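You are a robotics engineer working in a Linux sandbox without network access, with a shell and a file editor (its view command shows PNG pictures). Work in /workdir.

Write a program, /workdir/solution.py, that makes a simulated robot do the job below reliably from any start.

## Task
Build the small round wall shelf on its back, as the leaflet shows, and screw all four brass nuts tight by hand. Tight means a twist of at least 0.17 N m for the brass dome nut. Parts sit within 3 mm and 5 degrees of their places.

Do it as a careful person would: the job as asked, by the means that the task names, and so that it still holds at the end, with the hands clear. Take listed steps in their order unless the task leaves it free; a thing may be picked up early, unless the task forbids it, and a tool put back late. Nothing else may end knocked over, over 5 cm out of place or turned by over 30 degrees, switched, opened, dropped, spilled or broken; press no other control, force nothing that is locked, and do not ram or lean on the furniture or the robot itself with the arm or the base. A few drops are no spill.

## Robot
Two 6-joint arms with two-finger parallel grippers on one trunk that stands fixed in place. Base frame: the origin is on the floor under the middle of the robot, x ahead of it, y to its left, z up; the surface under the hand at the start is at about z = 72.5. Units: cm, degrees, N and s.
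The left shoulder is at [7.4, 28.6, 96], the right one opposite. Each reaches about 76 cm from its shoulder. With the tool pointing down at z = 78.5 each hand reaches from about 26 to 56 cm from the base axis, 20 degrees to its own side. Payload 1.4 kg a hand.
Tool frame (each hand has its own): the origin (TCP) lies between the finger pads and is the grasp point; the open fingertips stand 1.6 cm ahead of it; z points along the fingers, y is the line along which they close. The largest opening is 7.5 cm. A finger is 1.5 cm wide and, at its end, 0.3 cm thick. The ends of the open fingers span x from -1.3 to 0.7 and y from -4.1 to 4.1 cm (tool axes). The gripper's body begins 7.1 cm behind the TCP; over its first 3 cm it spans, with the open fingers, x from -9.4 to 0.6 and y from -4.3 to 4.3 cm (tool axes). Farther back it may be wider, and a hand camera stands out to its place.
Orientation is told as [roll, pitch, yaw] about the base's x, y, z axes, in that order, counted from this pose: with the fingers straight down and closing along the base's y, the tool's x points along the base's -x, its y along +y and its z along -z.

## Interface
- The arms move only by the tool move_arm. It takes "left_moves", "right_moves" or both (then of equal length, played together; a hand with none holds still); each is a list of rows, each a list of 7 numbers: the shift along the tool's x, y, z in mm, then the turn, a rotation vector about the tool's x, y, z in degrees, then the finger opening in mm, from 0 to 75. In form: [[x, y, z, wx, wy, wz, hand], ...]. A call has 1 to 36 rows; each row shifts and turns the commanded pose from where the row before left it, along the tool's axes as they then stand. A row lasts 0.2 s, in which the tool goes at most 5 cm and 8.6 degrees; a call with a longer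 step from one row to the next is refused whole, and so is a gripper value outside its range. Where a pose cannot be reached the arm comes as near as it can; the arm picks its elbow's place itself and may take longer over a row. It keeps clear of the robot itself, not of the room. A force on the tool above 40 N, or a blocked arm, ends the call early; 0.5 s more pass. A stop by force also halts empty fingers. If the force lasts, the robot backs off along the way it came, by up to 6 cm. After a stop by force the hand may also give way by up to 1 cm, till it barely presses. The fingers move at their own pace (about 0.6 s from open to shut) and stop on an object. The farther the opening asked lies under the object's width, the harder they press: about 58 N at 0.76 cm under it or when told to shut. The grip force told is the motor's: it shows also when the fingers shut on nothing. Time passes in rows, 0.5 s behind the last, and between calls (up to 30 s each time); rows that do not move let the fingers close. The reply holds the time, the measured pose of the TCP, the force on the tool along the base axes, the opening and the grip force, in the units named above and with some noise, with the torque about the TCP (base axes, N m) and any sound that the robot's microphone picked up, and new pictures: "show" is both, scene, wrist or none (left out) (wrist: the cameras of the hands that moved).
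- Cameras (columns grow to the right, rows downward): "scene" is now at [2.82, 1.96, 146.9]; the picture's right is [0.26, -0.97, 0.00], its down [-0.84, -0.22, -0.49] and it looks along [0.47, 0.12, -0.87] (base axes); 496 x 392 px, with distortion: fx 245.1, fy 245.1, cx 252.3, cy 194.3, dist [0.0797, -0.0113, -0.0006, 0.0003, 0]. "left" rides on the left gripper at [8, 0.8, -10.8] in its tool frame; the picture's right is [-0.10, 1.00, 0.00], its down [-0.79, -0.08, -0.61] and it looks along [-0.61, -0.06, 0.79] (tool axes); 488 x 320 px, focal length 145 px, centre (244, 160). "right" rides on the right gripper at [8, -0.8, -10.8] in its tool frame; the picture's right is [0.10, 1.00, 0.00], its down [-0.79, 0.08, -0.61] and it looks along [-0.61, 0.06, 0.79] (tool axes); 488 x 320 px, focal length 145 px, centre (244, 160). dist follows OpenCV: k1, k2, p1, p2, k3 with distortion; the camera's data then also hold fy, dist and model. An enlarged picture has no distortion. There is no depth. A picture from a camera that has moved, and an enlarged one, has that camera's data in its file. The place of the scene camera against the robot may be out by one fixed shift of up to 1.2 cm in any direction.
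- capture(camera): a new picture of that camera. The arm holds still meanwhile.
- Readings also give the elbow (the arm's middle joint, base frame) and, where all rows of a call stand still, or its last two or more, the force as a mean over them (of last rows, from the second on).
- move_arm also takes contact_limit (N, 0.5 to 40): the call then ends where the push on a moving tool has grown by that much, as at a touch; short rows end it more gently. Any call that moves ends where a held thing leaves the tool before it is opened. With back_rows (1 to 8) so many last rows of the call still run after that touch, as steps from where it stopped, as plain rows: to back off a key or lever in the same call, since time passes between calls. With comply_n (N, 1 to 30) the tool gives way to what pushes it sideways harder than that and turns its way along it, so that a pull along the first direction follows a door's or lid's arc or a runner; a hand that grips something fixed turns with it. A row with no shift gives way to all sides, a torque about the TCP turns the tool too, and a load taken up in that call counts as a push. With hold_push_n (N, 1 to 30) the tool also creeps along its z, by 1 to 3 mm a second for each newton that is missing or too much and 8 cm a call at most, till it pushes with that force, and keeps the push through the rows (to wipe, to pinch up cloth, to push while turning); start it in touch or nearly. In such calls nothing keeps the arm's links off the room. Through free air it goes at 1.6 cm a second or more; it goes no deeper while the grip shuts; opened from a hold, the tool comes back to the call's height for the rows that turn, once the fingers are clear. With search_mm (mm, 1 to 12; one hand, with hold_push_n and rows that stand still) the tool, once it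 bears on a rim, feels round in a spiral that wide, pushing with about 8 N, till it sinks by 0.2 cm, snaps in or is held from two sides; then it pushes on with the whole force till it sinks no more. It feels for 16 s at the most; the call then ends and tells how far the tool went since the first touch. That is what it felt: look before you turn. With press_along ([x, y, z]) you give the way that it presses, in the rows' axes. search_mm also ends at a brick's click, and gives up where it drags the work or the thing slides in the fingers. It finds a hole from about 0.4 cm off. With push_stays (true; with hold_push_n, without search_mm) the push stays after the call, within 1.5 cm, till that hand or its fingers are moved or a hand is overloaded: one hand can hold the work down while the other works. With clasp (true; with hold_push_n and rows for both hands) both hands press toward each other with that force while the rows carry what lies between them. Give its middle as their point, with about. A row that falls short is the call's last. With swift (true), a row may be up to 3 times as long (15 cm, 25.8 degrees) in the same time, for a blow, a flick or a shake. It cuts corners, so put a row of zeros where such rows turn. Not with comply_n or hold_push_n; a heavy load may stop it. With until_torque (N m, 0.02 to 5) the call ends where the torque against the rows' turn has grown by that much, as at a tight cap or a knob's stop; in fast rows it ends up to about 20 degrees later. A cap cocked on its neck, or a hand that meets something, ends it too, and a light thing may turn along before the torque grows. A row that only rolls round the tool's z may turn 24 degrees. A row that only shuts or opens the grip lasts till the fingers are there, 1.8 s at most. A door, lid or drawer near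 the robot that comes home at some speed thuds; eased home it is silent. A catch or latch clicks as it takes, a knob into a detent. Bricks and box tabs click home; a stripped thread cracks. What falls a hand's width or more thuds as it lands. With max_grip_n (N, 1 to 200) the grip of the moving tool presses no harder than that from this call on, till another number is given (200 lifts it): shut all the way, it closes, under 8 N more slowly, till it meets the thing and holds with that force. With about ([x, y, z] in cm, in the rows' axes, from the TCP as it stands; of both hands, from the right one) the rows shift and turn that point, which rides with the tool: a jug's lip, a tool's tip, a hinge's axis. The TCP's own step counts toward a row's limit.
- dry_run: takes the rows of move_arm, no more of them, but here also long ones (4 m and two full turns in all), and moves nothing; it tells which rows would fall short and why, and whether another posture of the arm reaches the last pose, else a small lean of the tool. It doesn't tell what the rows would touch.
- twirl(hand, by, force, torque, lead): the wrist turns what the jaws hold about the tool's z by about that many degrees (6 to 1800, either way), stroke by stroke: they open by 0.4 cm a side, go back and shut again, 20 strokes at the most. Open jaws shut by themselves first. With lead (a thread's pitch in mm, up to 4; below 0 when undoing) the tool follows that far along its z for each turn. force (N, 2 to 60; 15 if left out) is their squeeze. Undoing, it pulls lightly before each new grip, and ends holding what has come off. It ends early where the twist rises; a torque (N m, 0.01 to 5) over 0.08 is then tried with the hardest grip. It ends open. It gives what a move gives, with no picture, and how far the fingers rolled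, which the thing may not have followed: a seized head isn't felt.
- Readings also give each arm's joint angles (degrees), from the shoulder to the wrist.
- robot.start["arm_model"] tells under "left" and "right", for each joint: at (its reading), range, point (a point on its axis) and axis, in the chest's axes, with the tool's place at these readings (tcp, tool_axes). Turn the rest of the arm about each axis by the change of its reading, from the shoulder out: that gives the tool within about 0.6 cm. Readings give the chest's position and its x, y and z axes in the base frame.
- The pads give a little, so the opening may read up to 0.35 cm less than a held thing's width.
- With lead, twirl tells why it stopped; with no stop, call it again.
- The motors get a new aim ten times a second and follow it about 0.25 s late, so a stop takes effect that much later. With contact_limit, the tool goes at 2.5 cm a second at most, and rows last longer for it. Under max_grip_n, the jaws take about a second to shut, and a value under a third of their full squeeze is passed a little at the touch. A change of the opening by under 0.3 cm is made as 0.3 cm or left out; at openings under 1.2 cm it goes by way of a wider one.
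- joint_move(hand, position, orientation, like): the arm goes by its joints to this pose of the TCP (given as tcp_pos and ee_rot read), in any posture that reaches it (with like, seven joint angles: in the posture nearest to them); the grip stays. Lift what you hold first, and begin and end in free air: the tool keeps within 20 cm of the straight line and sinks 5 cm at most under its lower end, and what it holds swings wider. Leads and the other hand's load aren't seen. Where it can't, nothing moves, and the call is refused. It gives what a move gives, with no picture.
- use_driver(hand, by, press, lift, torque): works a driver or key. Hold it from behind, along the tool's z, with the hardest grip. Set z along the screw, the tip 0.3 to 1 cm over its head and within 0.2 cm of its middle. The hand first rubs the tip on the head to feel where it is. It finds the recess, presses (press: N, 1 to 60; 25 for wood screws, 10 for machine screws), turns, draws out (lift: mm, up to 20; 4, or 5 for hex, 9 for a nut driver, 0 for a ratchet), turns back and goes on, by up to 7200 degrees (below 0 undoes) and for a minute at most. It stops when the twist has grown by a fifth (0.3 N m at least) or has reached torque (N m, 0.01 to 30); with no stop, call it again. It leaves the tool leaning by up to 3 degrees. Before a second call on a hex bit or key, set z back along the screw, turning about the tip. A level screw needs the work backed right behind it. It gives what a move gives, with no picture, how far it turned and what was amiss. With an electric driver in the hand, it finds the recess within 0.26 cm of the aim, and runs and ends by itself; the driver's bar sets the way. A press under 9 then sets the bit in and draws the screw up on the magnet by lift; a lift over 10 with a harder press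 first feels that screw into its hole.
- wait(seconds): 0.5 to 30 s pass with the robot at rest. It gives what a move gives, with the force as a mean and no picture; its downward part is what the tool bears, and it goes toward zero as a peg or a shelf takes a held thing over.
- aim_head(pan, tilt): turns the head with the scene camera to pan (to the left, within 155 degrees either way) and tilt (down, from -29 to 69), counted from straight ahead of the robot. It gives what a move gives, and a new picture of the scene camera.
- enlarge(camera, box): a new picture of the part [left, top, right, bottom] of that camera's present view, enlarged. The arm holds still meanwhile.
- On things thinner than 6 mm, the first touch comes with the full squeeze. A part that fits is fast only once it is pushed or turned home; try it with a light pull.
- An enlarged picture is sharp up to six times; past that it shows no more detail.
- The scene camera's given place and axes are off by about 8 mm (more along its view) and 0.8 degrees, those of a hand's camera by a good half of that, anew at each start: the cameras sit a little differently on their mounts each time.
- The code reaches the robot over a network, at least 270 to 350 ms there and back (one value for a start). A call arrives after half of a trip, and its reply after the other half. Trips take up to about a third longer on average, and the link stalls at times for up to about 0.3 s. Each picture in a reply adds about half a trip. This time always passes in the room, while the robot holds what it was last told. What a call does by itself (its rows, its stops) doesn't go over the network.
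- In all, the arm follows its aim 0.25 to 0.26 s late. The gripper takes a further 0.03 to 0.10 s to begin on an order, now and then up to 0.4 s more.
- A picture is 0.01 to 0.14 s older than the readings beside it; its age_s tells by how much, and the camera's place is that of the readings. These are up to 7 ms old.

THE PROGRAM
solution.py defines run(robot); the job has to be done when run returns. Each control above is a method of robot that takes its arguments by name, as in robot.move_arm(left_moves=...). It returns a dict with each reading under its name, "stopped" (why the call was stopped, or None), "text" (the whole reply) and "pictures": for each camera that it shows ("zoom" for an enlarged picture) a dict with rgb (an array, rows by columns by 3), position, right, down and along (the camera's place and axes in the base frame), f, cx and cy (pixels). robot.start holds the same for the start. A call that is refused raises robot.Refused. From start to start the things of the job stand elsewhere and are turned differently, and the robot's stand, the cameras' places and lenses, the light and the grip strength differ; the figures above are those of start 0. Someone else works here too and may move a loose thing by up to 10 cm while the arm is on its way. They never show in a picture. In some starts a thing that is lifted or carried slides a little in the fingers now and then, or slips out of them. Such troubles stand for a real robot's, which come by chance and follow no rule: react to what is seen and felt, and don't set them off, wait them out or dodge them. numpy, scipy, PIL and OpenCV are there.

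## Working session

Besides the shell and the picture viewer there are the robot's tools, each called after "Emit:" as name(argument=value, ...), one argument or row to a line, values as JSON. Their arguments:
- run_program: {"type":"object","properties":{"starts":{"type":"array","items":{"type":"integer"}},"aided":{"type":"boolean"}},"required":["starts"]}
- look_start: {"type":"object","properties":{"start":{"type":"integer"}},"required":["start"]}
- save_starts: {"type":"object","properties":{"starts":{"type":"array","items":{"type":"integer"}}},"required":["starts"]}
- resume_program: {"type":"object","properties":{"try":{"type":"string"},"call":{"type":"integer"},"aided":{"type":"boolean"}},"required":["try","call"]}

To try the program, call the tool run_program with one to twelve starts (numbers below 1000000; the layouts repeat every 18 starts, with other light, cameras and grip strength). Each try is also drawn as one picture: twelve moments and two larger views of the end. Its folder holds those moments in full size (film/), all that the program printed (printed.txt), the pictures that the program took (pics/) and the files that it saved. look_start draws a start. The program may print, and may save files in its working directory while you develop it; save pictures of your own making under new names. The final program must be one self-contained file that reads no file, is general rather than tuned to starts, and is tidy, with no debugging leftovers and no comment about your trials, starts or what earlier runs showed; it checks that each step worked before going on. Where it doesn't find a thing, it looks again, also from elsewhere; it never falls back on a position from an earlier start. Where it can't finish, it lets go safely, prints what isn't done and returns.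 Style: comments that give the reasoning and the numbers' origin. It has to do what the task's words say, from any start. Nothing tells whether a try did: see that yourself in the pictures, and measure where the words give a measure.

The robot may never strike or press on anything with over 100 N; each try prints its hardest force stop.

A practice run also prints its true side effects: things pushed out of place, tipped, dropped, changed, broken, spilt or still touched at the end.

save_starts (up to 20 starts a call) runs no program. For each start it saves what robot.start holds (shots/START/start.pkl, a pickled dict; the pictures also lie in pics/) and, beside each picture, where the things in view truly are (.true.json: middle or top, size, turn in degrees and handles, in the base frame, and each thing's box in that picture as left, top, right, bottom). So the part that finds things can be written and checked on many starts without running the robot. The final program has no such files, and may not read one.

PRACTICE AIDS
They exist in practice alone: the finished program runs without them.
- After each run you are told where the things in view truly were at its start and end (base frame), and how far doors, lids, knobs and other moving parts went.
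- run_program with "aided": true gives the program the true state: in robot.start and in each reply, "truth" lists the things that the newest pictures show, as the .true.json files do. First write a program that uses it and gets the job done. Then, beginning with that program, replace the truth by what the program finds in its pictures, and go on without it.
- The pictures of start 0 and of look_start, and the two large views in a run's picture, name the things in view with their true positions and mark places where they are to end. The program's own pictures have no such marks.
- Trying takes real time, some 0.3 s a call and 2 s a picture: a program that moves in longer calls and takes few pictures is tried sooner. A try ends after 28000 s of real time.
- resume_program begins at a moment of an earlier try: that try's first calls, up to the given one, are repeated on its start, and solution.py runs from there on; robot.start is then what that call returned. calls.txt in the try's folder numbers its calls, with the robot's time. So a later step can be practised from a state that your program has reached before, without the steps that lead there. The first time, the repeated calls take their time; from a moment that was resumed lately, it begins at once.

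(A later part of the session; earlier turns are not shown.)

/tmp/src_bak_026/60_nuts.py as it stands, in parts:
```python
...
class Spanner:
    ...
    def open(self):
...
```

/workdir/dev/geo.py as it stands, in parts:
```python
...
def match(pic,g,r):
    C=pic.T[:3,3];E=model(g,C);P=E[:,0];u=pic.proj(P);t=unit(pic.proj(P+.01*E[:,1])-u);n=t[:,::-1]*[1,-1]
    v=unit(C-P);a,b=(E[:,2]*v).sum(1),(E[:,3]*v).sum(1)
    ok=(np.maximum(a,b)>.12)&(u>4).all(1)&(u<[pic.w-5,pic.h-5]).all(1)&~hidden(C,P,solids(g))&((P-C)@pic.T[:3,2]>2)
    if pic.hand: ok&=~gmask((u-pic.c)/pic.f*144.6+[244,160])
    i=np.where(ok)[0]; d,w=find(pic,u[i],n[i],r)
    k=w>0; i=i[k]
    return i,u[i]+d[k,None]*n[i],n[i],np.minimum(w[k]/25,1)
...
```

```bash
cd /workdir && cat > dev/tw.py <<'E'
import sys,re,glob,numpy as np
for d in sorted(glob.glob('/workdir/runs/%s'%sys.argv[1])):
    tw=[]; sz=None; lean=''; n=0
    for l in open(d+'/notes.txt'):
        m=re.match(r'\[(\d+) (\d+)s \d+\] +(\S+)',l)
        if not m: continue
        k=m.group(3); p=l.split()
        if k=='direct': lean=p[8]
        if k=='settle': s=np.array(l.split('[')[2].rstrip(']\n').split(),float)
        if k=='TWIST':
            if not tw: s0=s; fr=p[8]
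            tw.append('%s:%s/%s'%(p[4],p[6],p[10][-2:] if len(p[10])==4 else p[10][-1]+'0'))
        if k=='NUT' and tw:
            r=re.search(r'turned (\S+) yaw (\S+) gap (\S+) w (\S+) hand off \[(.*?)\] hoop \[(.*?)\]',l)
            print(d[-2:],m.group(1),'l'+lean,'t'+r.group(1),'fr',fr,'off',(-s0[:3]).round(2),' '.join(tw),'| z',r.group(5).split()[2],'hoop',r.group(6).split()[2]); tw=[]
E
python3 dev/tw.py '027_start3[69]'; python3 dev/tw.py '027_start4[17]'; python3 dev/tw.py '027_start50'; grep -h gripper_force runs/027_start39/calls.log | awk '{print int($2/5)*5}' | sort -n | uniq -c | tail -4;  grep -h gripper_force runs/027_start50/calls.log | awk '{print int($2/5)*5}' | sort -n | uniq -c | tail -4
```

```text
36 730 l25 t2020 fr 0.08 off [-0.06  0.05 -0.01] 0:0.38/40 | z -1.03 hoop -4.3
36 923 l20 t2165 fr 0.12 off [ 0.05  0.07 -0.13] 1:0.02/34 5:0.01/34 9:0.03/34 12:0.00/34 16:0.02/34 19:0.10/34 23:0.10/34 | z -0.31 hoop -0.05
36 958 l20 t2209 fr 0.09 off [ 0.11 -0.02  0.03] 2:0.10/27 5:0.29/27 8:0.28/24 13:0.22/24 16:0.26/24 18:0.49/27 | z -0.43 hoop -0.1
36 1235 l35 t2177 fr 0.12 off [ 0.06 -0.28  0.31] 1:0.02/37 6:-0.05/34 10:-0.15/27 13:0.05/24 16:0.07/24 20:0.06/24 23:0.23/24 27:0.07/24 | z -0.07 hoop -0.75
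36 1265 l35 t2181 fr 0.07 off [-0.01  0.01  0.  ] 1:0.50/37 | z -0.13 hoop -0.23
36 1486 l20 t2167 fr 0.13 off [-0.12 -0.05  0.14] 0:0.08/34 4:-0.05/30 9:-0.14/27 11:0.03/24 15:0.18/24 18:0.22/21 21:0.31/21 25:0.37/21 | z 0.1 hoop -0.07
36 1510 l20 t2181 fr 0.11 off [-0.12  0.12  0.04] 0:0.41/37 | z -0.09 hoop -0.25
36 1538 l20 t2228 fr 0.11 off [-0.09 -0.03  0.05] 1:0.22/37 5:0.09/37 10:0.02/30 14:-0.10/27 17:0.09/24 19:0.40/24 | z 0.03 hoop 0.03
36 1565 l20 t2037 fr 0.09 off [-0.16 -0.11  0.03] 2:0.07/37 5:0.28/40 8:0.32/37 12:0.31/34 16:0.32/27 18:0.72/27 | z -0.37 hoop 0.01
39 722 l20 t2187 fr 0.10 off [ 0.12 -0.02  0.13] 1:0.24/26 4:0.22/26 8:0.26/26 11:0.33/26 14:0.48/26 | z -0.27 hoop -0.22
39 909 l20 t2169 fr 0.11 off [ 0.11 -0.06 -0.17] 0:0.03/38 3:0.03/38 7:0.13/38 10:0.16/38 14:0.22/38 18:0.32/38 21:0.35/38 | z -0.13 hoop 0.25
39 1131 l20 t2176 fr 0.06 off [-0.07 -0.06  0.09] 1:0.24/26 4:0.31/26 7:0.39/26 | z -0.04 hoop -0.2
39 1417 l25 t1906 fr 0.12 off [-0.01 -0.03 -0.04] 2:0.02/32 5:0.07/35 6:0.48/35 | z -2.66 hoop -0.05
39 1446 l25 t2200 fr 0.09 off [ 0.04 -0.13 -0.06] 1:0.32/23 5:0.11/23 9:0.15/23 13:0.10/23 16:0.13/23 21:0.11/23 24:0.10/23 | z -0.08 hoop -0.09
39 1473 l25 t2203 fr 0.06 off [-0.04 -0.2   0.07] 0:0.25/38 2:0.61/38 | z -0.07 hoop -0.24
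39 1496 l25 t2169 fr 0.09 off [ 0.13 -0.01 -0.07] 0:0.41/29 | z -0.27 hoop 0.05
39 1519 l25 t2194 fr 0.05 off [ 0.25 -0.05 -0.06] 1:0.15/32 4:0.32/32 8:0.43/32 | z -0.35 hoop -0.13
41 1001 l20 t2189 fr 0.11 off [-0.04  0.06 -0.16] 2:0.11/24 6:0.05/24 10:0.07/24 14:0.07/23 15:0.38/23 | z -0.14 hoop -0.13
41 1202 l20 t2196 fr 0.08 off [ 0.1  -0.14  0.13] 2:0.05/31 5:0.02/27 8:0.24/25 11:0.30/25 14:0.38/25 | z -0.1 hoop 0.29
41 1498 l20 t2226 fr 0.08 off [-0.11  0.23  0.12] 1:0.21/37 6:0.10/34 10:0.02/30 14:-0.04/25 17:0.18/23 20:0.27/23 23:0.38/23 | z 0.15 hoop 0.12
41 2026 l0 t2288 fr 0.08 off [0.18 0.13 0.16] 1:0.22/24 4:0.35/24 | z -0.09 hoop -0.4
41 2052 l0 t2229 fr 0.12 off [0.23 0.11 0.07] 1:0.20/38 4:0.45/38 | z -0.3 hoop -0.32
41 2077 l0 t2211 fr 0.10 off [ 0.05 -0.16 -0.15] 3:-0.07/30 6:-0.02/25 9:0.15/23 11:0.33/23 15:0.43/23 | z -0.07 hoop 0.07
41 2100 l0 t2201 fr 0.11 off [-0.06  0.16 -0.14] 2:-0.07/28 6:0.05/24 8:0.23/23 12:0.38/23 | z -0.12 hoop 0.06
47 664 l20 t2171 fr 0.07 off [ 0.01  0.24 -0.02] 0:-0.08/35 2:0.07/35 6:0.16/35 10:0.16/32 13:0.21/26 17:0.23/23 20:0.28/23 24:0.30/23 28:0.29/23 31:0.38/23 | z -0.18 hoop -0.16
47 850 l20 t2177 fr 0.08 off [-0.1  -0.05  0.17] 0:0.13/38 4:0.18/38 7:0.21/38 11:0.29/38 14:0.33/38 18:0.26/38 23:0.13/35 27:0.03/29 | z 0.2 hoop -0.12
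47 882 l20 t2191 fr 0.11 off [-0.08 -0.17  0.08] 0:0.32/32 3:0.43/32 | z 0.06 hoop 0.09
47 1031 l25 t784 fr 0.10 off [-0.22  0.08  0.19] 1:0.07/38 5:0.03/38 8:0.12/38 10:0.49/41 | z -1.76 hoop 0.12
47 1211 l25 t2178 fr 0.10 off [-0.01  0.07 -0.08] 2:0.10/32 4:0.37/29 | z -2.02 hoop -0.02
47 1430 l5 t2349 fr 0.06 off [-0.03 -0.01 -0.14] 0:0.17/29 2:0.39/29 | z 0.32 hoop 0.39
47 1457 l5 t2188 fr 0.07 off [-0.02  0.02 -0.12] 2:0.14/35 6:0.16/35 9:0.32/32 10:0.77/32 | z -0.84 hoop -0.07
47 1478 l5 t2195 fr 0.09 off [ 0.22 -0.21  0.05] 0:0.34/29 3:0.51/29 | z 0.08 hoop 0.14
47 1506 l5 t2200 fr 0.09 off [-0.03  0.1   0.05] 2:0.07/38 6:0.06/38 9:0.07/38 13:0.07/38 17:0.13/38 21:0.11/38 24:0.13/38 28:0.11/38 | z -0.11 hoop -0.01
47 1538 l5 t2216 fr 0.04 off [ 0.22 -0.15  0.16] 0:0.05/32 4:0.02/29 8:0.04/23 10:0.34/23 12:0.59/23 | z -0.14 hoop 0.49
50 571 l25 t381 fr 0.09 off [-0.11  0.19 -0.04] 0:0.21/32 3:0.52/30 | z -0.86 hoop -0.06
50 650 l25 t653 fr 0.08 off [0.16 0.06 0.19] 2:0.05/27 6:0.05/27 9:0.07/27 13:0.08/27 17:0.08/27 21:0.02/27 25:0.05/24 | z -0.48 hoop 0.2
50 757 l25 t1216 fr 0.10 off [-0.12  0.07  0.06] 1:0.04/35 5:0.07/35 9:0.08/35 12:0.03/35 16:0.05/35 20:0.06/35 24:0.04/35 | z 0.03 hoop -0.29
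50 875 l25 t2193 fr 0.08 off [-0.03  0.07  0.16] 1:0.07/32 5:0.14/32 9:0.14/32 12:0.17/32 16:0.16/32 20:0.14/32 24:0.12/32 27:0.11/30 | z -0.1 hoop -0.01
50 909 l25 t2230 fr 0.10 off [-0.05 -0.02 -0.07] 2:0.10/38 6:0.13/38 10:0.07/38 14:0.09/38 17:0.11/38 21:0.07/38 25:0.11/38 | z -0.19 hoop -0.06
50 945 l25 t2258 fr 0.12 off [ 0.12 -0.13 -0.15] 2:0.07/32 6:0.06/30 10:-0.01/27 13:0.05/27 17:0.10/24 21:0.04/24 25:0.08/24 | z -0.18 hoop -0.39
50 982 l25 t2291 fr 0.10 off [ 0.15 -0.15 -0.13] 2:0.08/38 6:0.12/38 10:0.10/38 14:0.12/38 17:0.10/38 21:0.15/38 25:0.13/38 28:0.15/38 30:0.54/38 | z -0.32 hoop -0.09
50 1177 l20 t2169 fr 0.10 off [-0.04  0.06 -0.04] 1:0.12/38 5:0.10/38 9:0.19/38 12:0.21/38 15:0.31/38 19:0.41/38 | z 0.01 hoop 0.13
50 1404 l20 t2161 fr 0.07 off [-0.02 -0.04  0.06] 1:0.18/38 4:0.24/38 7:0.30/38 11:0.37/38 | z -0.11 hoop 0.07
50 1591 l20 t2157 fr 0.08 off [-0.14 -0.21 -0.1 ] 0:0.19/38 3:0.28/38 7:0.38/38 | z 0.07 hoop 0.27
50 1615 l20 t2165 fr 0.09 off [-0.14  0.06 -0.02] 1:0.33/35 4:0.40/35 | z -0.05 hoop 0.08
50 1637 l20 t2173 fr 0.10 off [ 0.01 -0.06 -0.13] 1:0.32/27 4:0.40/27 | z -0.1 hoop 0.05
50 1674 l20 t2305 fr 0.13 off [-0.14 -0.17 -0.01] 1:0.12/35 6:0.01/30 10:-0.01/27 12:0.33/24 14:0.59/24 | z -0.11 hoop -0.07
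    942 0
    227 40
      1 45
    428 55
      5 45
      2 50
    224 55
    237 60
```

```bash
cd /workdir && awk -F'[][ ]' '$2>=1384 && $2<=1418' runs/027_start39/notes.txt | grep -v -E " fit" | cut -c1-190; cat dev/calls.py; python3 dev/calls.py 027_start39 1384 1418 right j | cut -c1-200
```

```text
[1389 2629s 5362] NUT turned 1792 yaw 117 gap 0.13 w 4.2 hand off [-0.06  0.02 -0.11] hoop [ 0.    0.   -0.01] [40.87  4.27] -0.6
[1389 2629s 5362]    settle [ 0.06 -0.02  0.11  0.12  0.11  0.15]
[1391 2641s 5400] STOPPED stopped in row 18 (right hand): the torque grew by the amount asked; the commanded pose is now the measured one [] [ 59.29  50.72  53.88  59.46 106.68  44.59]
[1391 2641s 5400] STROKE False [ 0.32  0.07 -0.12] [ 59.29  50.72  53.88  59.46 106.68  44.59]
[1394 2641s 5409] NUT turned 1899 yaw 11 gap 0.04 w 2.2 hand off [-0.02 -0.02 -0.09] hoop [-0.02 -0.04 -0.51] [40.86  4.23] -1.1
[1400 2650s 5449] NUT turned 1899 yaw 94 gap 0.09 w 4.2 hand off [-0.17 -0.36 -0.91] hoop [0.03 0.04 0.4 ] [40.89  4.27] -0.7
[1400 2650s 5449]    settle [ 0.21  0.4   0.92  1.38 -1.14 -2.03]
[1401 2655s 5451]       step [ 0.    0.   -1.9   1.02 -0.23 -0.34] got [-0.09  0.41 -3.64  2.76 -1.79 -3.15]
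[1401 2655s 5451]    settle [ 0.15 -0.25 -0.45 -0.13 -0.88 -5.39]
[1402 2656s 5452]       step [ 0.    0.    0.87 -0.72  0.97  0.71] got [-0.02  0.03  0.29 -0.59  0.91 -0.15]
[1402 2656s 5452]    settle [-0.2  -0.19 -0.28  0.16  0.04 -5.22]
[1403 2658s 5453]       step [ 0.    0.    0.55 -0.12  0.04  0.91] got [-0.   -0.01  0.04 -0.   -0.01 -0.1 ]
[1403 2658s 5453]    settle [-0.2  -0.18 -0.27  0.16  0.06 -5.31]
[1404 2659s 5454]       step [ 0.    0.    0.54 -0.12  0.03  0.97] got [ 0.03  0.01  0.58  0.03 -0.02  0.39]
[1404 2659s 5454]    settle [ 0.01  0.03  0.04  0.65 -0.48 -4.99]
[1410 2668s 5468] TWIST 2 twist 0.02 friction 0.12 w 2.32
[1411 2670s 5476] TWIST 5 twist 0.07 friction 0.12 w 2.35
[1412 2671s 5491] TWIST 6 twist 0.48 friction 0.12 w 2.35
[1417 2674s 5511] NUT turned 1906 yaw 78 gap 0.07 w 4.2 hand off [-0.22 -0.48 -2.66] hoop [ 0.08 -0.02 -0.05] [40.96  4.25] -0.8
[1417 2674s 5511] CHECKPOINT the near left nut
[1417 2674s 5511] travel right [-57.7  19.   82.   77.   90.  -17. ] room 2.9
import sys,re
d,a,b,side=sys.argv[1],int(sys.argv[2]),int(sys.argv[3]),sys.argv[4]
for blk in re.split(r'^#',open('/workdir/runs/%s/calls.log'%d).read(),flags=re.M)[1:]:
    n=int(blk.split()[0])
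    if a<=n<=b and 'move_arm' in blk.split('\n')[0]:
        g=lambda k:re.search(side+'_'+k+r': (.*)',blk)[1].replace(' ','')
        print(n,re.sub(r"move_arm|'\w+_moves': |[{}']",'',blk.split('\n')[0].split(' ',1)[1]),g('tcp_pos'),g('ee_rot'),'F',g('wrist_force'),g('width'),g('joint angles') if len(sys.argv)>5 else '')
1384  2 [33.55,13.04,88.15] [-0.9,-22.0,0.0] F [-6.0,-10.7,-1.4] 4.23 [59.6,55.1,0.0,45.6,68.6,109.3,58.0]
1385  2 [33.56,13.05,88.15] [-0.9,-22.0,0.0] F [-4.8,-10.8,-1.5] 4.23 [59.6,55.1,0.0,45.6,68.6,109.3,58.0]
1386  15, swift: True [34.5,13.26,88.38] [-1.0,-26.4,119.3] F [2.2,2.5,2.5] 4.23 [53.3,53.7,0.0,48.3,65.7,66.5,-63.2]
1390  2 [34.47,13.23,88.27] [-0.7,-26.4,119.2] F [-4.3,-4.6,-0.8] 2.26 [53.2,53.8,0.0,48.3,65.8,66.4,-63.3]
1391  22, until_torque: 0.12 [33.76,13.16,88.18] [-0.2,-22.9,12.4] F [5.2,8.7,4.2] 2.23 [59.3,50.7,0.0,53.9,59.5,106.7,44.6]
1395  2 [33.85,13.13,88.15] [-0.4,-22.8,14.4] F [0.7,0.4,3.7] 2.23 [59.1,50.6,0.0,54.1,58.9,106.1,42.5]
1396  2 [33.81,13.09,88.0] [-0.5,-22.4,15.3] F [0.6,3.8,4.3] 4.23 [59.1,50.6,0.0,54.5,58.6,105.7,41.6]
1397  12, swift: True [34.28,12.91,87.4] [0.9,-25.1,95.9] F [-6.6,-7.1,-0.9] 4.23 [54.1,48.4,0.0,60.3,52.6,72.9,-39.2]
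1401  6 [34.4,13.52,88.78] [0.4,-26.6,99.5] F [-2.5,-2.6,1.6] 4.23 [54.0,48.8,0.0,56.7,55.4,71.1,-42.3]
1402  3 [34.71,13.45,88.62] [-0.6,-26.2,99.7] F [-3.4,-3.8,0.3] 4.23 [54.0,48.9,0.0,57.0,54.8,72.0,-42.5]
1403  3 [34.71,13.44,88.6] [-0.6,-26.2,99.8] F [0.8,0.3,2.0] 4.23 [54.0,48.8,0.0,57.0,54.8,72.0,-42.6]
1404  3 [34.49,13.23,88.29] [0.1,-25.8,99.2] F [-1.3,-1.5,1.2] 4.23 [54.0,48.9,0.0,57.6,54.8,72.0,-42.2]
1405  3 [34.18,13.06,87.76] [1.4,-25.3,96.5] F [0.8,1.1,1.2] 4.23 [54.1,48.8,0.0,58.8,54.0,72.2,-39.8]
1406  3 [34.25,13.01,87.09] [1.7,-24.9,92.5] F [4.9,6.2,1.7] 4.23 [54.2,48.7,0.0,60.6,51.8,73.4,-35.9]
1407  3 [34.15,12.75,86.36] [2.3,-24.0,88.2] F [4.9,5.9,-0.5] 4.23 [54.3,48.6,0.0,62.2,50.1,74.9,-31.9]
1408  3 [34.24,12.61,85.91] [2.5,-23.5,84.2] F [6.6,7.7,0.3] 4.23 [54.3,48.6,0.0,63.4,48.7,76.3,-28.0]
1409  2 [34.11,12.7,85.9] [2.7,-23.5,84.1] F [8.2,9.4,0.9] 2.32 [54.4,48.5,0.0,63.4,48.6,76.2,-27.9]
1410  3 [34.15,12.6,85.8] [3.0,-23.5,81.8] F [4.5,6.6,6.3] 2.32 [54.3,48.2,0.0,64.3,47.7,76.7,-25.8]
1411  3 [34.1,12.61,85.79] [2.9,-23.4,79.1] F [5.2,6.7,4.5] 2.35 [54.5,47.8,0.0,65.1,46.8,77.8,-23.0]
1412  3 [34.08,12.6,85.79] [2.8,-23.5,77.6] F [5.1,5.3,6.3] 2.35 [54.6,47.5,0.0,65.8,46.0,78.4,-21.5]
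1413  2 [34.23,12.69,85.72] [2.7,-24.0,78.2] F [0.5,1.6,3.7] 2.29 [54.5,47.5,0.0,66.0,45.4,78.1,-22.1]
1414  2 [34.18,12.63,85.6] [2.8,-23.8,78.2] F [1.6,1.8,1.6] 4.18 [54.5,47.5,0.0,66.2,45.4,78.1,-22.1]
1418  36 [25.76,-58.66,96.34] [-0.8,-0.5,-40.0] F [2.9,-3.2,-0.6] 4.18 [-53.4,26.1,0.0,76.1,77.2,90.7,-13.4]
```

```bash
cd /workdir && ls && wc -l src/*.py && df -h . | tail -1 && cat src/60_nuts.py
```

```text
dev
pics
runs
shots
solution.py
src
start0
   336 src/10_geometry.py
   360 src/20_vision.py
   375 src/30_arm.py
   290 src/40_cell.py
   272 src/45_small.py
   408 src/50_job.py
   128 src/60_nuts.py
   110 src/70_run.py
  2279 total
/dev/vda        252G   27G   55G  33% /


# ---------------------------------------------------------------- screwing the nuts on

PITCH = 0.1                         # an M6 thread
THREAD_START = ROD_TIP - 0.3        # the height at which a nut sits on its rod before it is turned
MOST_TURN = 4500                    # degrees; twice what the 6 mm of thread take
TIGHT = 0.34                        # N m; twice the 0.17 asked for
HOLD_DOWN = 4                       # N on the nut: the thread takes, and the light shelf stays put
NUT_OPENING = 4.2


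class Spanner:
    """A hand that swings round a rod to turn its nut. It leans, so the whole arm takes part."""

    def __init__(self, cell, arm, nut, rod, lean, stroke):
        self.cell, self.arm, self.nut, self.rod, (self.first, self.last) = cell, arm, nut, rod, stroke
        self.height, self.turned = THREAD_START, 0.0
        # The hand's pose round the nut; the fingertips keep 3 mm above the hoop.
        self.around = small_grip(nut, (NUT_SIDE / 2 + 0.15) * Z, 0, lean)

    def yaw(self):
        middle = (self.first + self.last) / 2
        return middle + wrapped(np.arctan2(-self.arm.tool.T[0, 1], self.arm.tool.T[1, 1]) / DEG - middle)

    def nut_at(self, yaw):
        return upright(apply(self.cell.hoop.T, rod_foot(self.rod) + self.height * Z), yaw)

    def arc(self, hold, end, step):
        """Postures, `step` degrees apart, that swing the hand to a yaw with this pose against the nut."""
        path = [self.arm.q]
        for yaw in np.linspace(self.yaw(), end, int(abs(end - self.yaw()) / step) + 2)[1:]:
            q = self.arm.solve(self.nut_at(yaw) @ hold, path[-1])
            path += [] if q is None else [q]
        return path[1:] or path

    def present_hold(self):
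        """The hand's pose against the nut as it is: keeping to it strains the shelf least."""
        return inverse(self.nut_at(self.yaw())) @ self.arm.tool.T

    def look(self, wide=False):
        """Finds the hoop and the nut's height anew; returns the gap under the nut."""
        before = self.cell.hoop.T  #D
        self.cell.note_seated(self.nut, pose(rod_foot(self.rod) + self.height * Z))
        self.nut.cov = spread([0.02, 0.02, 0.15], 0.3)
        self.cell.hoop.cov = self.cell.hoop.cov + sliding(0.04, 0.2)
        self.cell.watch(self.arm, self.nut, wide)
        self.height = max(NUT_SEAT, (self.height + self.nut.local[2, 3]) / 2)
        note('NUT turned %.0f yaw %.0f gap %.2f' % (self.turned, self.yaw(), self.nut.local[2, 3] - NUT_SEAT), 'w %.1f' % self.arm.width, 'hand off', twist_between(self.nut_at(self.yaw()) @ self.around, self.arm.tool.T)[:3], 'hoop', twist_between(before, self.cell.hoop.T)[[0, 1, 5]] / [1, 1, DEG], self.cell.hoop.T[:2, 3], '%.1f' % heading(self.cell.hoop.T))  #D
        return self.nut.local[2, 3] - NUT_SEAT

    def count_turn(self, degrees):
        self.turned += degrees
        self.height = max(NUT_SEAT, self.height - PITCH * degrees / 360)

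    def come_back(self):
        """Returns from afar to a nut that has been begun."""
        yaw = (self.first + self.last) / 2
        self.arm.opening = NUT_OPENING
        self.cell.travel(self.arm, self.arm.solve(shifted(self.nut_at(yaw) @ self.around, 3 * Z)))
        self.look(wide=True)
        self.arm.settle(shifted(self.nut_at(yaw) @ self.around, 3 * Z), (0.3, 0.3, 1, 2, 2, 8), FINGERTIP * Z, tries=3)
        self.arm.follow(self.arm.line(shifted(self.nut_at(yaw) @ self.around, 0.5 * Z), 0.8))

    def go_round(self, yaw):
        """Opens, and takes the hand to a yaw round the nut, on a way 5 mm higher."""
        self.arm.let_go(NUT_OPENING)
        path = self.arc(shifted(self.around, 0.5 * Z), yaw, 14)
        self.arm.follow(path + self.arm.line(self.nut_at(yaw) @ self.around, 0.3, path[-1]), swift=True)
        self.look(wide=True)
        self.arm.settle(self.nut_at(yaw) @ self.around, (0.25, 0.25, 0.2, 2, 2, 8), FINGERTIP * Z, tries=4)

    def shut(self):
        self.arm.set_opening(0)
        if abs(self.arm.width - 2 * NUT_RADIUS) > PAD_GIVE:
            raise Trouble("the fingers miss the nut")

    def stroke(self):
        """Turns the nut clockwise by one stroke; returns whether it ran free."""
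        before = self.yaw()
        free = self.arm.follow(self.arc(self.present_hold(), self.last, 7), free=False, push=HOLD_DOWN, until_torque=0.12)
        self.count_turn(before - self.yaw())
        note('STROKE', free, self.arm.moment, self.arm.q)  #D
        if self.turned < 540 or True:  #D
            self.look(wide=True)  #D
        return free

    def tighten(self):
        """Turns on in small steps; returns whether the nut is now tight.

        The torque that is read includes the joints' friction, so it is first read with open fingers.
        """
        def twist_at(q):
            self.arm.play([self.arm.resting(q)] * 3)
            return self.arm.moment[2]

        start = min(self.first, (self.first + self.last) / 2 + 35)
        self.go_round(start)
        friction = [twist_at(q) for q in self.arc(self.present_hold(), start - 10, 4)][-1]
        self.shut()
        before, hoop_before, twist = self.yaw(), heading(self.cell.hoop.T), 0.0
        for count, q in enumerate(self.arc(self.present_hold(), max(before - 56, self.last), 4)):
            twist = twist_at(q) - friction
            note('TWIST %.0f twist %.2f friction %.2f' % (before - self.yaw(), twist, friction), 'w', self.arm.width)  #D
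            # Steep as it is, a twist that has not begun after some steps is still far off.
            if twist > TIGHT or (count > 5 and twist < TIGHT / 3) or count > 10:
                break
        self.count_turn(before - self.yaw())
        self.arm.let_go(NUT_OPENING)
        gap = self.look(wide=True)
        # It takes more than the twist asked for to turn the whole shelf on the board.
        tight = twist > TIGHT or (twist > TIGHT / 2 and wrapped(hoop_before - heading(self.cell.hoop.T)) > 4)
        if tight and gap > 2 * SEATED:
            raise Trouble("the nut is stuck above the hoop")
        return tight

    def screw_down(self):
        """Runs the nut down and tightens it, and leaves the fingers open round it."""
        for _ in range(80):
            if self.arm.opening > 0:
                self.go_round(self.first)
                self.shut()
            if not self.stroke() and self.tighten():
                return
            self.arm.let_go(NUT_OPENING)
            if self.turned > MOST_TURN:
                break
        raise Trouble("the nut does not get tight")
```

```bash
cd /workdir && cat src/30_arm.py
```

```text
# ---------------------------------------------------------------- the arms
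# Each joint is a spring between its command and its reading, with dry friction. All
# figures are per joint, shoulder to wrist, from watching the joints follow commands.

STIFFNESS = np.array([80, 80, 80, 5.2, 5.2, 5.2]) * DEG     # N m a degree
DEAD_BAND = np.array([0.4, 1.5, 0.95, 0.75, 0.65, 0.68])    # degrees that a moving joint trails
PULSE_FLOOR = np.array([0.9, 2.9, 1.85, 1.25, 1.1, 1.2])    # a one-row pulse under this moves nothing
PULSE_GAIN = np.array([0.4, 0.9, 0.9, 0.4, 0.4, 0.4])       # degrees moved for each degree beyond it
ELBOW_STRAIGHT = 13.8
CAMERA_ROOM = 8.3       # the robot will not bring a hand's camera within 7 cm of its own arm's middle line
WRIST, WRIST_REACH = np.array([-4.4, 0, -20]), 59   # the wrist in the tool's frame, and a bound on its reach
SHOULDER, ELBOW = np.eye(6)[1:3]    # a degree of the joint that lowers the whole arm, and of the one that folds it
PAD_GIVE = 0.4                      # the opening reads up to 0.35 cm less than the width held
ROW_SHIFT, ROW_TURN = 4.8, 8.3      # just under the limits for a row
# A seven-pointed star for the wrist: 3 degrees push about 1 N sideways, too little to shift the work.
WIGGLE = [3 * np.array([0, 0, 0, np.cos(a), np.sin(a), np.sin(3 * a) / 2]) for a in np.arange(7) * 6 * np.pi / 7]


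def joint_turns(axes, degrees):
    return Rotation.from_rotvec(axes * (degrees * DEG)[:, None]).as_matrix()


class Arm:
    """One arm: its kinematics, what the pictures taught about its errors, and its moves."""

    JOINTS = [0, 1, 3, 4, 5, 6]     # the readings list a seventh joint, which is locked

    def __init__(self, robot, side):
        self.robot, self.side = robot, side
        start = robot.start
        model, chest = start["arm_model"][side], np.array(start["chest position"])
        self.at, self.limits = np.array(model["at"])[self.JOINTS], np.array(model["range"])[self.JOINTS]
        self.pivots = np.array(model["point"])[self.JOINTS] + chest
        self.axes = unit(np.array(model["axis"])[self.JOINTS])
        self.home = pose(model["tcp"] + chest, Rotation.from_matrix(np.transpose(model["tool_axes"])).as_matrix())
        self.opening, self.held, self.held_width, self.taken_from = 7.5, None, 0.0, None
        self.load = None                                # (weight in N, its middle in the tool's frame)
        self.bias = np.zeros(6)                         # the middle of each dead band, as found
        self.band, self.floor = DEAD_BAND.copy(), PULSE_FLOOR.copy()
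        self.q = self.command = self.at
        self.adrift = True                              # whether `command` may differ from the robot's
        count = self.error_terms(self.at).shape[1]
        self.error, self.error_cov = np.zeros(count), np.eye(count)
        self.tool = Frame(self.home)
        self.read(start)
        self.view = start["pictures"][side]
        mount = inverse(self.read_pose(start)) @ camera_pose(self.view)
        self.camera = Frame(mount, spread(0.45, 0.6), self.tool)

    # ---- kinematics

    def chain(self, q):
        """The tool's pose at these joint readings, with a point on each joint's axis and the axis."""
        R, shift, points, axes = np.eye(3), np.zeros(3), [], []
        for point, axis, step in zip(self.pivots, self.axes, joint_turns(self.axes, q - self.at)):
            points.append(R @ point + shift)
            axes.append(R @ axis)
            R, shift = R @ step, shift + R @ (point - step @ point)
        return pose(shift, R) @ self.home, np.array(points), np.array(axes)

    def jacobian(self, q, at=None):
        """The twist at a point (the TCP if none is given) for a degree of each joint."""
        T, points, axes = self.chain(q)
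        return np.r_[np.cross(axes, (T[:3, 3] if at is None else at) - points).T, axes.T] * DEG

    def load_torque(self, q):
        if self.load is None:
            return np.zeros(6)
        weight, middle = self.load
        return self.jacobian(q, apply(self.chain(q)[0], middle))[2] / DEG / 100 * weight

    def error_terms(self, q):
        """The ways in which the true tool may differ from the read one, each scaled to its usual size."""
        T, points, axes = self.chain(q)
        J, R = self.jacobian(q), T[:3, :3]
        # Masses (kg) of elbow, wrist and hand, and how many joints carry each.
        masses = ((points[2], 1.0, 2), (points[3], 1.0, 3), (apply(T, [-4, 0, -10]), 0.8, 6))
        torque = self.load_torque(q) + sum(
            0.1 * mass * np.cross(axes, at - points)[:, 2] * (np.arange(6) < joints) for at, mass, joints in masses)
        base = np.block([[np.eye(3), np.cross(np.eye(3), T[:3, 3] - points[0]).T * DEG], [0 * R, np.eye(3) * DEG]])
        return np.hstack([
            J * 0.12,                                               # what holds only near this posture
            J * 1.5,                                                # zero errors
            J * torque * [0, 0.15, 0.3, 0.8, 0.8, 0.5],             # sag
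            J * np.sin(q * DEG) * 0.8, J * np.cos(q * DEG) * 0.8,   # errors that vary round the turn
            np.block([[R * 0.25, 0 * R], [0 * R, R * 0.6 * DEG]]),  # the gripper's seat
            base * [0.9, 0.9, 0.5, 0.6, 0.6, 0.8]])                 # the arm's stand, as the head sees it

    def predict(self, q):
        """Where the tool truly is at these readings, as far as is known."""
        return twisted(self.chain(q)[0], self.error_terms(q) @ self.error)

    def may_reach(self, T):
        return np.linalg.norm(apply(T, WRIST) - self.pivots[1]) < WRIST_REACH

    def camera_room(self, q):
        """How far the hand's camera is from the upper arm and from the post under the shoulder."""
        T, points, _ = self.chain(q)
        to_camera = apply(T, self.camera.local[:3, 3]) - points[1]
        return min(np.linalg.norm(to_camera - link * np.clip(to_camera @ link / (link @ link), 0, 1))
                   for link in (points[2] - points[1], -7 * Z))

    def unfolded(self, q, room):
        """A posture with the elbow opened as far as it takes to give the camera so much room."""
        while q[2] > 90 and self.camera_room(q) < room:
            q = q - ELBOW
        return q

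    def solve(self, T, seed=None):
        """The readings that put the tool at T, or None if it cannot get there with some room to spare."""
        if not self.may_reach(T):
            return None
        if seed is None:
            to_goal = apply(T, WRIST) - self.pivots[0]
            seed = np.array([np.arctan2(to_goal[1], to_goal[0]) / DEG * self.axes[0, 2], 30, 75, 55, 90, 0])
        low, high = self.limits[:, 0] + 3, self.limits[:, 1] - 3
        low[2] = ELBOW_STRAIGHT + 12
        q, scale = np.clip(seed, low, high), np.array([1, 1, 1, 20, 20, 20])
        for count in range(21):
            if count % 4 == 0:
                offset = self.error_terms(q) @ self.error
            miss = twist_between(twisted(self.chain(q)[0], offset), T) * scale
            if np.linalg.norm(miss) < 0.01 and count % 4 == 0:
                return q if self.camera_room(q) > CAMERA_ROOM else None
            J = self.jacobian(q) * scale[:, None]
            step = np.linalg.solve(J.T @ J + 2e-5 * np.eye(6), J.T @ miss)
            q = np.clip(q + step / max(1, abs(step).max() / 20), low, high)
        return None

    # ---- readings

    def read_pose(self, reply):
        R = Rotation.from_euler("xyz", reply[self.side + "_ee_rot"], degrees=True).as_matrix()
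        return pose(reply[self.side + "_tcp_pos"], R @ FINGERS_DOWN)

    def read(self, reply):
        # The angles come in tenths of a degree; the pose, in tenths of a millimetre, sharpens them.
        q = np.array(reply[self.side + "_joint angles"])[self.JOINTS]
        scale = 1 / np.array([0.012, 0.012, 0.012, 0.04 * DEG, 0.04 * DEG, 0.04 * DEG])
        miss = twist_between(self.chain(q)[0], self.read_pose(reply))
        q = q + np.linalg.lstsq(np.r_[self.jacobian(q) * scale[:, None], np.eye(6) / 0.04],
                                np.r_[miss * scale, np.zeros(6)], rcond=None)[0]
        # What was learnt about this one posture fades as the joints move on.
        moved = np.linalg.norm(q - self.q)
        keep = np.ones(len(self.error))
        keep[:6] = np.exp(-moved / 30 - 0.04 * min(moved / 0.1, 1))
        self.error = self.error * keep
        self.error_cov = self.error_cov * np.outer(keep, keep) + np.diag(1 - keep ** 2)
        self.q, self.width = q, reply[self.side + "_width"]
        self.moment = np.array(reply[self.side + "_moment"])
        self.update_tool()

    def update_tool(self):
        terms = self.error_terms(self.q)
        self.tool.local = self.predict(self.q)
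        self.tool.cov = terms @ self.error_cov @ terms.T

    def doubt(self, factor):
        self.error_cov = self.error_cov * factor

    def learn(self):
        """Takes a fit of the tool's frame into the error model (a Kalman update)."""
        terms = self.error_terms(self.q)
        expected = terms @ self.error_cov @ terms.T
        gain = self.error_cov @ terms.T @ np.linalg.inv(expected)
        self.error = self.error + gain @ (twist_between(self.chain(self.q)[0], self.tool.local) - terms @ self.error)
        self.error_cov = self.error_cov - gain @ (expected - self.tool.cov) @ gain.T

    def bearing(self, point):
        """The direction from the shoulder to a point, in degrees, and how far it is on the level."""
        x, y, _ = point - self.pivots[0]
        return np.arctan2(y, x) / DEG, np.hypot(x, y)

    def strain(self, poses):
        """A cost for working at these poses, from how near the joints come to their ends."""
        q, cost = None, 0
        for T in poses:
            q = self.solve(T, q)
            if q is None:
                return np.inf
            room = np.minimum(q - self.limits[:, 0], self.limits[:, 1] - q)
            cost = max(cost, max(0, 55 - q[2], q[2] - 140) + 2 * (14 - room).clip(0).sum())
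        return cost

    def solids(self):
        """The arm's links and gripper, a little oversize."""
        _, points, _ = self.chain(self.q)
        joints = [*points[1:4], apply(self.tool.T, [-4.4, 0, -12])]
        solids = [placed(solid, self.tool.T) for solid in gripper_solids(self.width)]
        for a, b in zip(joints, joints[1:]):
            along = unit(b - a)
            across = unit(np.cross(along, [0.1, 1, 0.1]))
            box = box_solid([-5, -5, -5], [5, 5, np.linalg.norm(b - a) + 3])
            solids.append(placed(box, pose(a, np.transpose([np.cross(across, along), across, along]))))
        return solids

    def points(self, width=None):
        """Points over the hand and what it holds, in the tool's frame."""
        points = gripper_points(self.width if width is None else width, self.camera.local)
        if self.held is not None:
            points = np.r_[points, apply(self.held.local, self.held.shape.edges[::9, 0])]
        return points

    # ---- moves

    def resting(self, q):
        """The command under which the joints rest at q in the middle of their dead bands."""
        return q + self.bias + self.load_torque(q) / STIFFNESS

    def play(self, commands, **options):
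        """Sends joint commands as rows, one each or more for a long step; returns whether all of them ran."""
        rows, T, stride = [], self.chain(self.command)[0], 3 if options.get("swift") else 1
        for command in commands:
            command = np.clip(command, self.limits[:, 0] + 0.3, self.limits[:, 1] - 0.3)
            step = twist_between(T, self.chain(command)[0])
            length = max(np.linalg.norm(step[:3]) / ROW_SHIFT, np.linalg.norm(step[3:]) / DEG / ROW_TURN)
            count = 1 + int(1.02 * length / stride)
            for between in np.linspace(self.command, command, count + 1)[1:]:
                following = self.chain(between)[0]
                local = inverse(T) @ following
                rows.append(np.r_[local[:3, 3] * 10, turn_vector(local[:3, :3]) / DEG, self.opening * 10].tolist())
                T = following
            self.command = command
        for first in range(0, len(rows), 36):
            reply = self.robot.move_arm(**{self.side + "_moves": rows[first:first + 36]}, **options)
            self.read(reply)
            done = not reply["stopped"] and "out of reach" not in reply["text"]
            if not done:
                note('STOPPED', reply["stopped"], [l for l in reply["text"].splitlines() if 'reach' in l], self.q)  #D
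                # The robot now commands about the pose that it reads.
                self.command, self.adrift = self.q, True
            if self.held is not None and self.width < self.held_width / 2:
                self.held.attach(None, spread(0.1, 1))
                self.load = self.held = None
                raise Dropped("a part slipped out of the fingers")
            if not done:
                return False
        return True

    def jump(self, q):
        """Goes to a posture through free air. The goal is absolute, so the command is known afterwards."""
        T = self.chain(q)[0]
        angles = Rotation.from_matrix(T[:3, :3] @ FINGERS_DOWN).as_euler("xyz", degrees=True)
        reply = self.robot.joint_move(hand=self.side, position=T[:3, 3].tolist(), orientation=angles.tolist(),
                                      like=np.insert(q, 2, 0).tolist())
        self.command, self.bias, self.adrift = q, np.zeros(6), False
        self.read(reply)

    def follow(self, path, free=True, push=0.0, wiggle=False, **options):
        """Runs through postures, one a row, leading each joint by its friction, and comes to rest.

        In `free` air, whatever a joint falls short by is taken into its bias.
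        On the way the big joints `push` down with so many newtons, and go on so during a `wiggle`.
        """
        path = np.array([self.q, *path])
        ahead = path[np.minimum(np.arange(1, len(path)) + 1, len(path) - 1)] - path[:-1]
        way = np.where(abs(ahead) > 0.01, np.sign(ahead), 0) * (np.ptp(path, axis=0) > 0.15)
        lead = -push * self.jacobian(self.q)[2] / DEG / 100 / STIFFNESS * [1, 1, 1, 0, 0, 0]
        commands = [self.resting(q) + self.band * w + lead for q, w in zip(path[1:], way)]
        if wiggle:
            commands += [commands[-1] + point for point in WIGGLE for _ in range(2)] + commands[-1:]
        done = self.play(commands + commands[-1:] * 3 + [self.resting(path[-1])], **options)
        dlog(self, path, way[-1], commands[-1], free)  #D
        if done and free:
            short = np.clip(path[-1] - self.q, -1.5, 1.5)
            self.bias += 0.55 * short
            self.band = np.clip(self.band + 0.12 * short * way[-1], 0.6 * DEAD_BAND, 1.8 * DEAD_BAND)
        return done

    def ramp(self, start, end, speed=3.0):
        """Postures from one to another, about `speed` cm or twice as many degrees a row, easing in at the end."""
        step = twist_between(self.chain(start)[0], self.chain(end)[0])
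        length = max(np.linalg.norm(step[:3]), np.linalg.norm(step[3:]) / DEG / 2, abs(end - start).max() / 2)
        count = int(length / speed) + 2
        shares = np.r_[np.arange(1, count - 1), count - 1.3, count - 1] / (count - 1)
        return [start + share * (end - start) for share in shares]

    def line(self, T, speed=1.5, start=None):
        """Postures along a straight line of the tool to T, as far as it is in reach."""
        start = q = self.q if start is None else start
        begin, path = self.predict(q), []
        step = twist_between(begin, T)
        count = 1 + int(max(np.linalg.norm(step[:3]), np.linalg.norm(step[3:]) / DEG / 2) / speed)
        for k in range(1, count + 1):
            q = self.solve(twisted(begin, step * k / count), q)
            if q is None:
                break
            path.append(q)
        return path or [start]

    def rise(self, q, height, speed=2.0):
        """Postures that take the hand straight up till all of it is above a height; out of reach, on an arc."""
        points = self.points()
        T = self.predict(q)
        lack = height - apply(T, points)[:, 2].min()
        path = [q] + (self.line(shifted(T, lack * Z), speed, q) if lack > 0.3 else [])
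        while apply(self.predict(path[-1]), points)[:, 2].min() < height - 0.4 and len(path) < 25:
            path.append(path[-1] - 2 * SHOULDER)
        return path

    def pulse(self, step):
        """Moves joints by fractions of a degree: a command held would stick, then slip too far."""
        before, way = self.q, np.sign(step) * (abs(step) > 0.035)
        kick = way * (self.floor + abs(step) / PULSE_GAIN)
        self.play([self.resting(before), self.resting(before) + kick, self.resting(before + step * abs(way))])
        moved = (self.q - before) * way
        lack = np.where(moved > 0.05, (abs(step) - moved) / PULSE_GAIN, 0.25 + abs(step)).clip(-1, 1)
        self.bias += 0.45 * lack * way
        self.floor = np.clip(self.floor + 0.2 * lack * abs(way), 0.6 * PULSE_FLOOR, 1.8 * PULSE_FLOOR)

    def miss(self, T, at, gap=None):
        """The twist that a point of the tool lacks to be at T, and how the joints change it.

        With a `gap`, the tool is to stand that far above T, on the arc along which the
        shoulder alone will lower it.
        """
        here = apply(self.tool.T, at)
        miss, J = np.r_[apply(T, at) - here, twist_between(self.tool.T, T)[3:]], self.jacobian(self.q, here)
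        if gap is not None:
            along_arc = np.eye(6) - np.outer(J[:, 1] / J[2, 1] * [1, 1, 0, 1, 1, 1], np.eye(6)[2])
            miss, J = along_arc @ miss + gap * np.eye(6)[2], along_arc @ J
        return miss, J

    def settle(self, T, tolerance, at=np.zeros(3), gap=None, tries=7):
        """Steers by the readings till the tool is at T within a tolerance (three shifts, three turns).

        The wrist moves finely and the big joints in jumps, so as few of those as will do are used.
        """
        scale = 1 / (np.array(tolerance) * [1, 1, 1, DEG, DEG, DEG])
        for attempt in range(tries + 1):
            miss, J = self.miss(T, at, gap)
            miss, J = miss * scale, J * scale[:, None]
            note('   settle', miss / scale / [1, 1, 1, DEG, DEG, DEG])  #D
            if abs(miss).max() < 1 or attempt == tries:
                return abs(miss).max()
            for joints in ([3, 4, 5], [2, 3, 4, 5], [0, 2, 3, 4, 5], range(6)):
                step, part = np.zeros(6), J[:, joints]
                step[joints] = np.linalg.solve(part.T @ part + 0.02 * np.eye(len(joints)), part.T @ miss)
                if abs(miss - J @ step).max() < 0.75:
                    break
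            before = self.q  #D
            if abs(step).max() > 1.3:
                self.follow(self.ramp(self.q, self.q + step / max(1, abs(step).max() / 12)))
            else:
                self.pulse(step)
            note('      step', step, 'got', self.q - before)  #D

    def grip(self, part, width, weight, middle):
        """Shuts the fingers on a part that is so wide; returns whether they found it."""
        self.set_opening(0, 5)
        note('width', self.width)  #D
        if abs(self.width - width) > PAD_GIVE:
            return False
        self.taken_from = part.T
        part.attach(self.tool, spread([0.15, 0.15, 0.15], [1, 1, 1]))
        self.held, self.held_width, self.load = part, self.width, (weight, apply(part.local, middle))
        return True

    def let_go(self, opening):
        """Takes the strain off the joints, so that the hand does not spring away, and opens."""
        if self.held is not None:
            self.held.attach(None, spread(0.1, 1))
        self.load = self.held = None
        if abs(self.command - self.resting(self.q)).max() > 0.8:
            self.play([self.resting(self.q)] * 2)
        self.set_opening(opening)

    def lift(self, height, speed=1.5):
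        self.follow(self.rise(self.q, apply(self.tool.T, self.points())[:, 2].min() + height, speed))

    def set_opening(self, opening, rows=2):
        self.opening = opening
        self.play([self.command] * rows)
```

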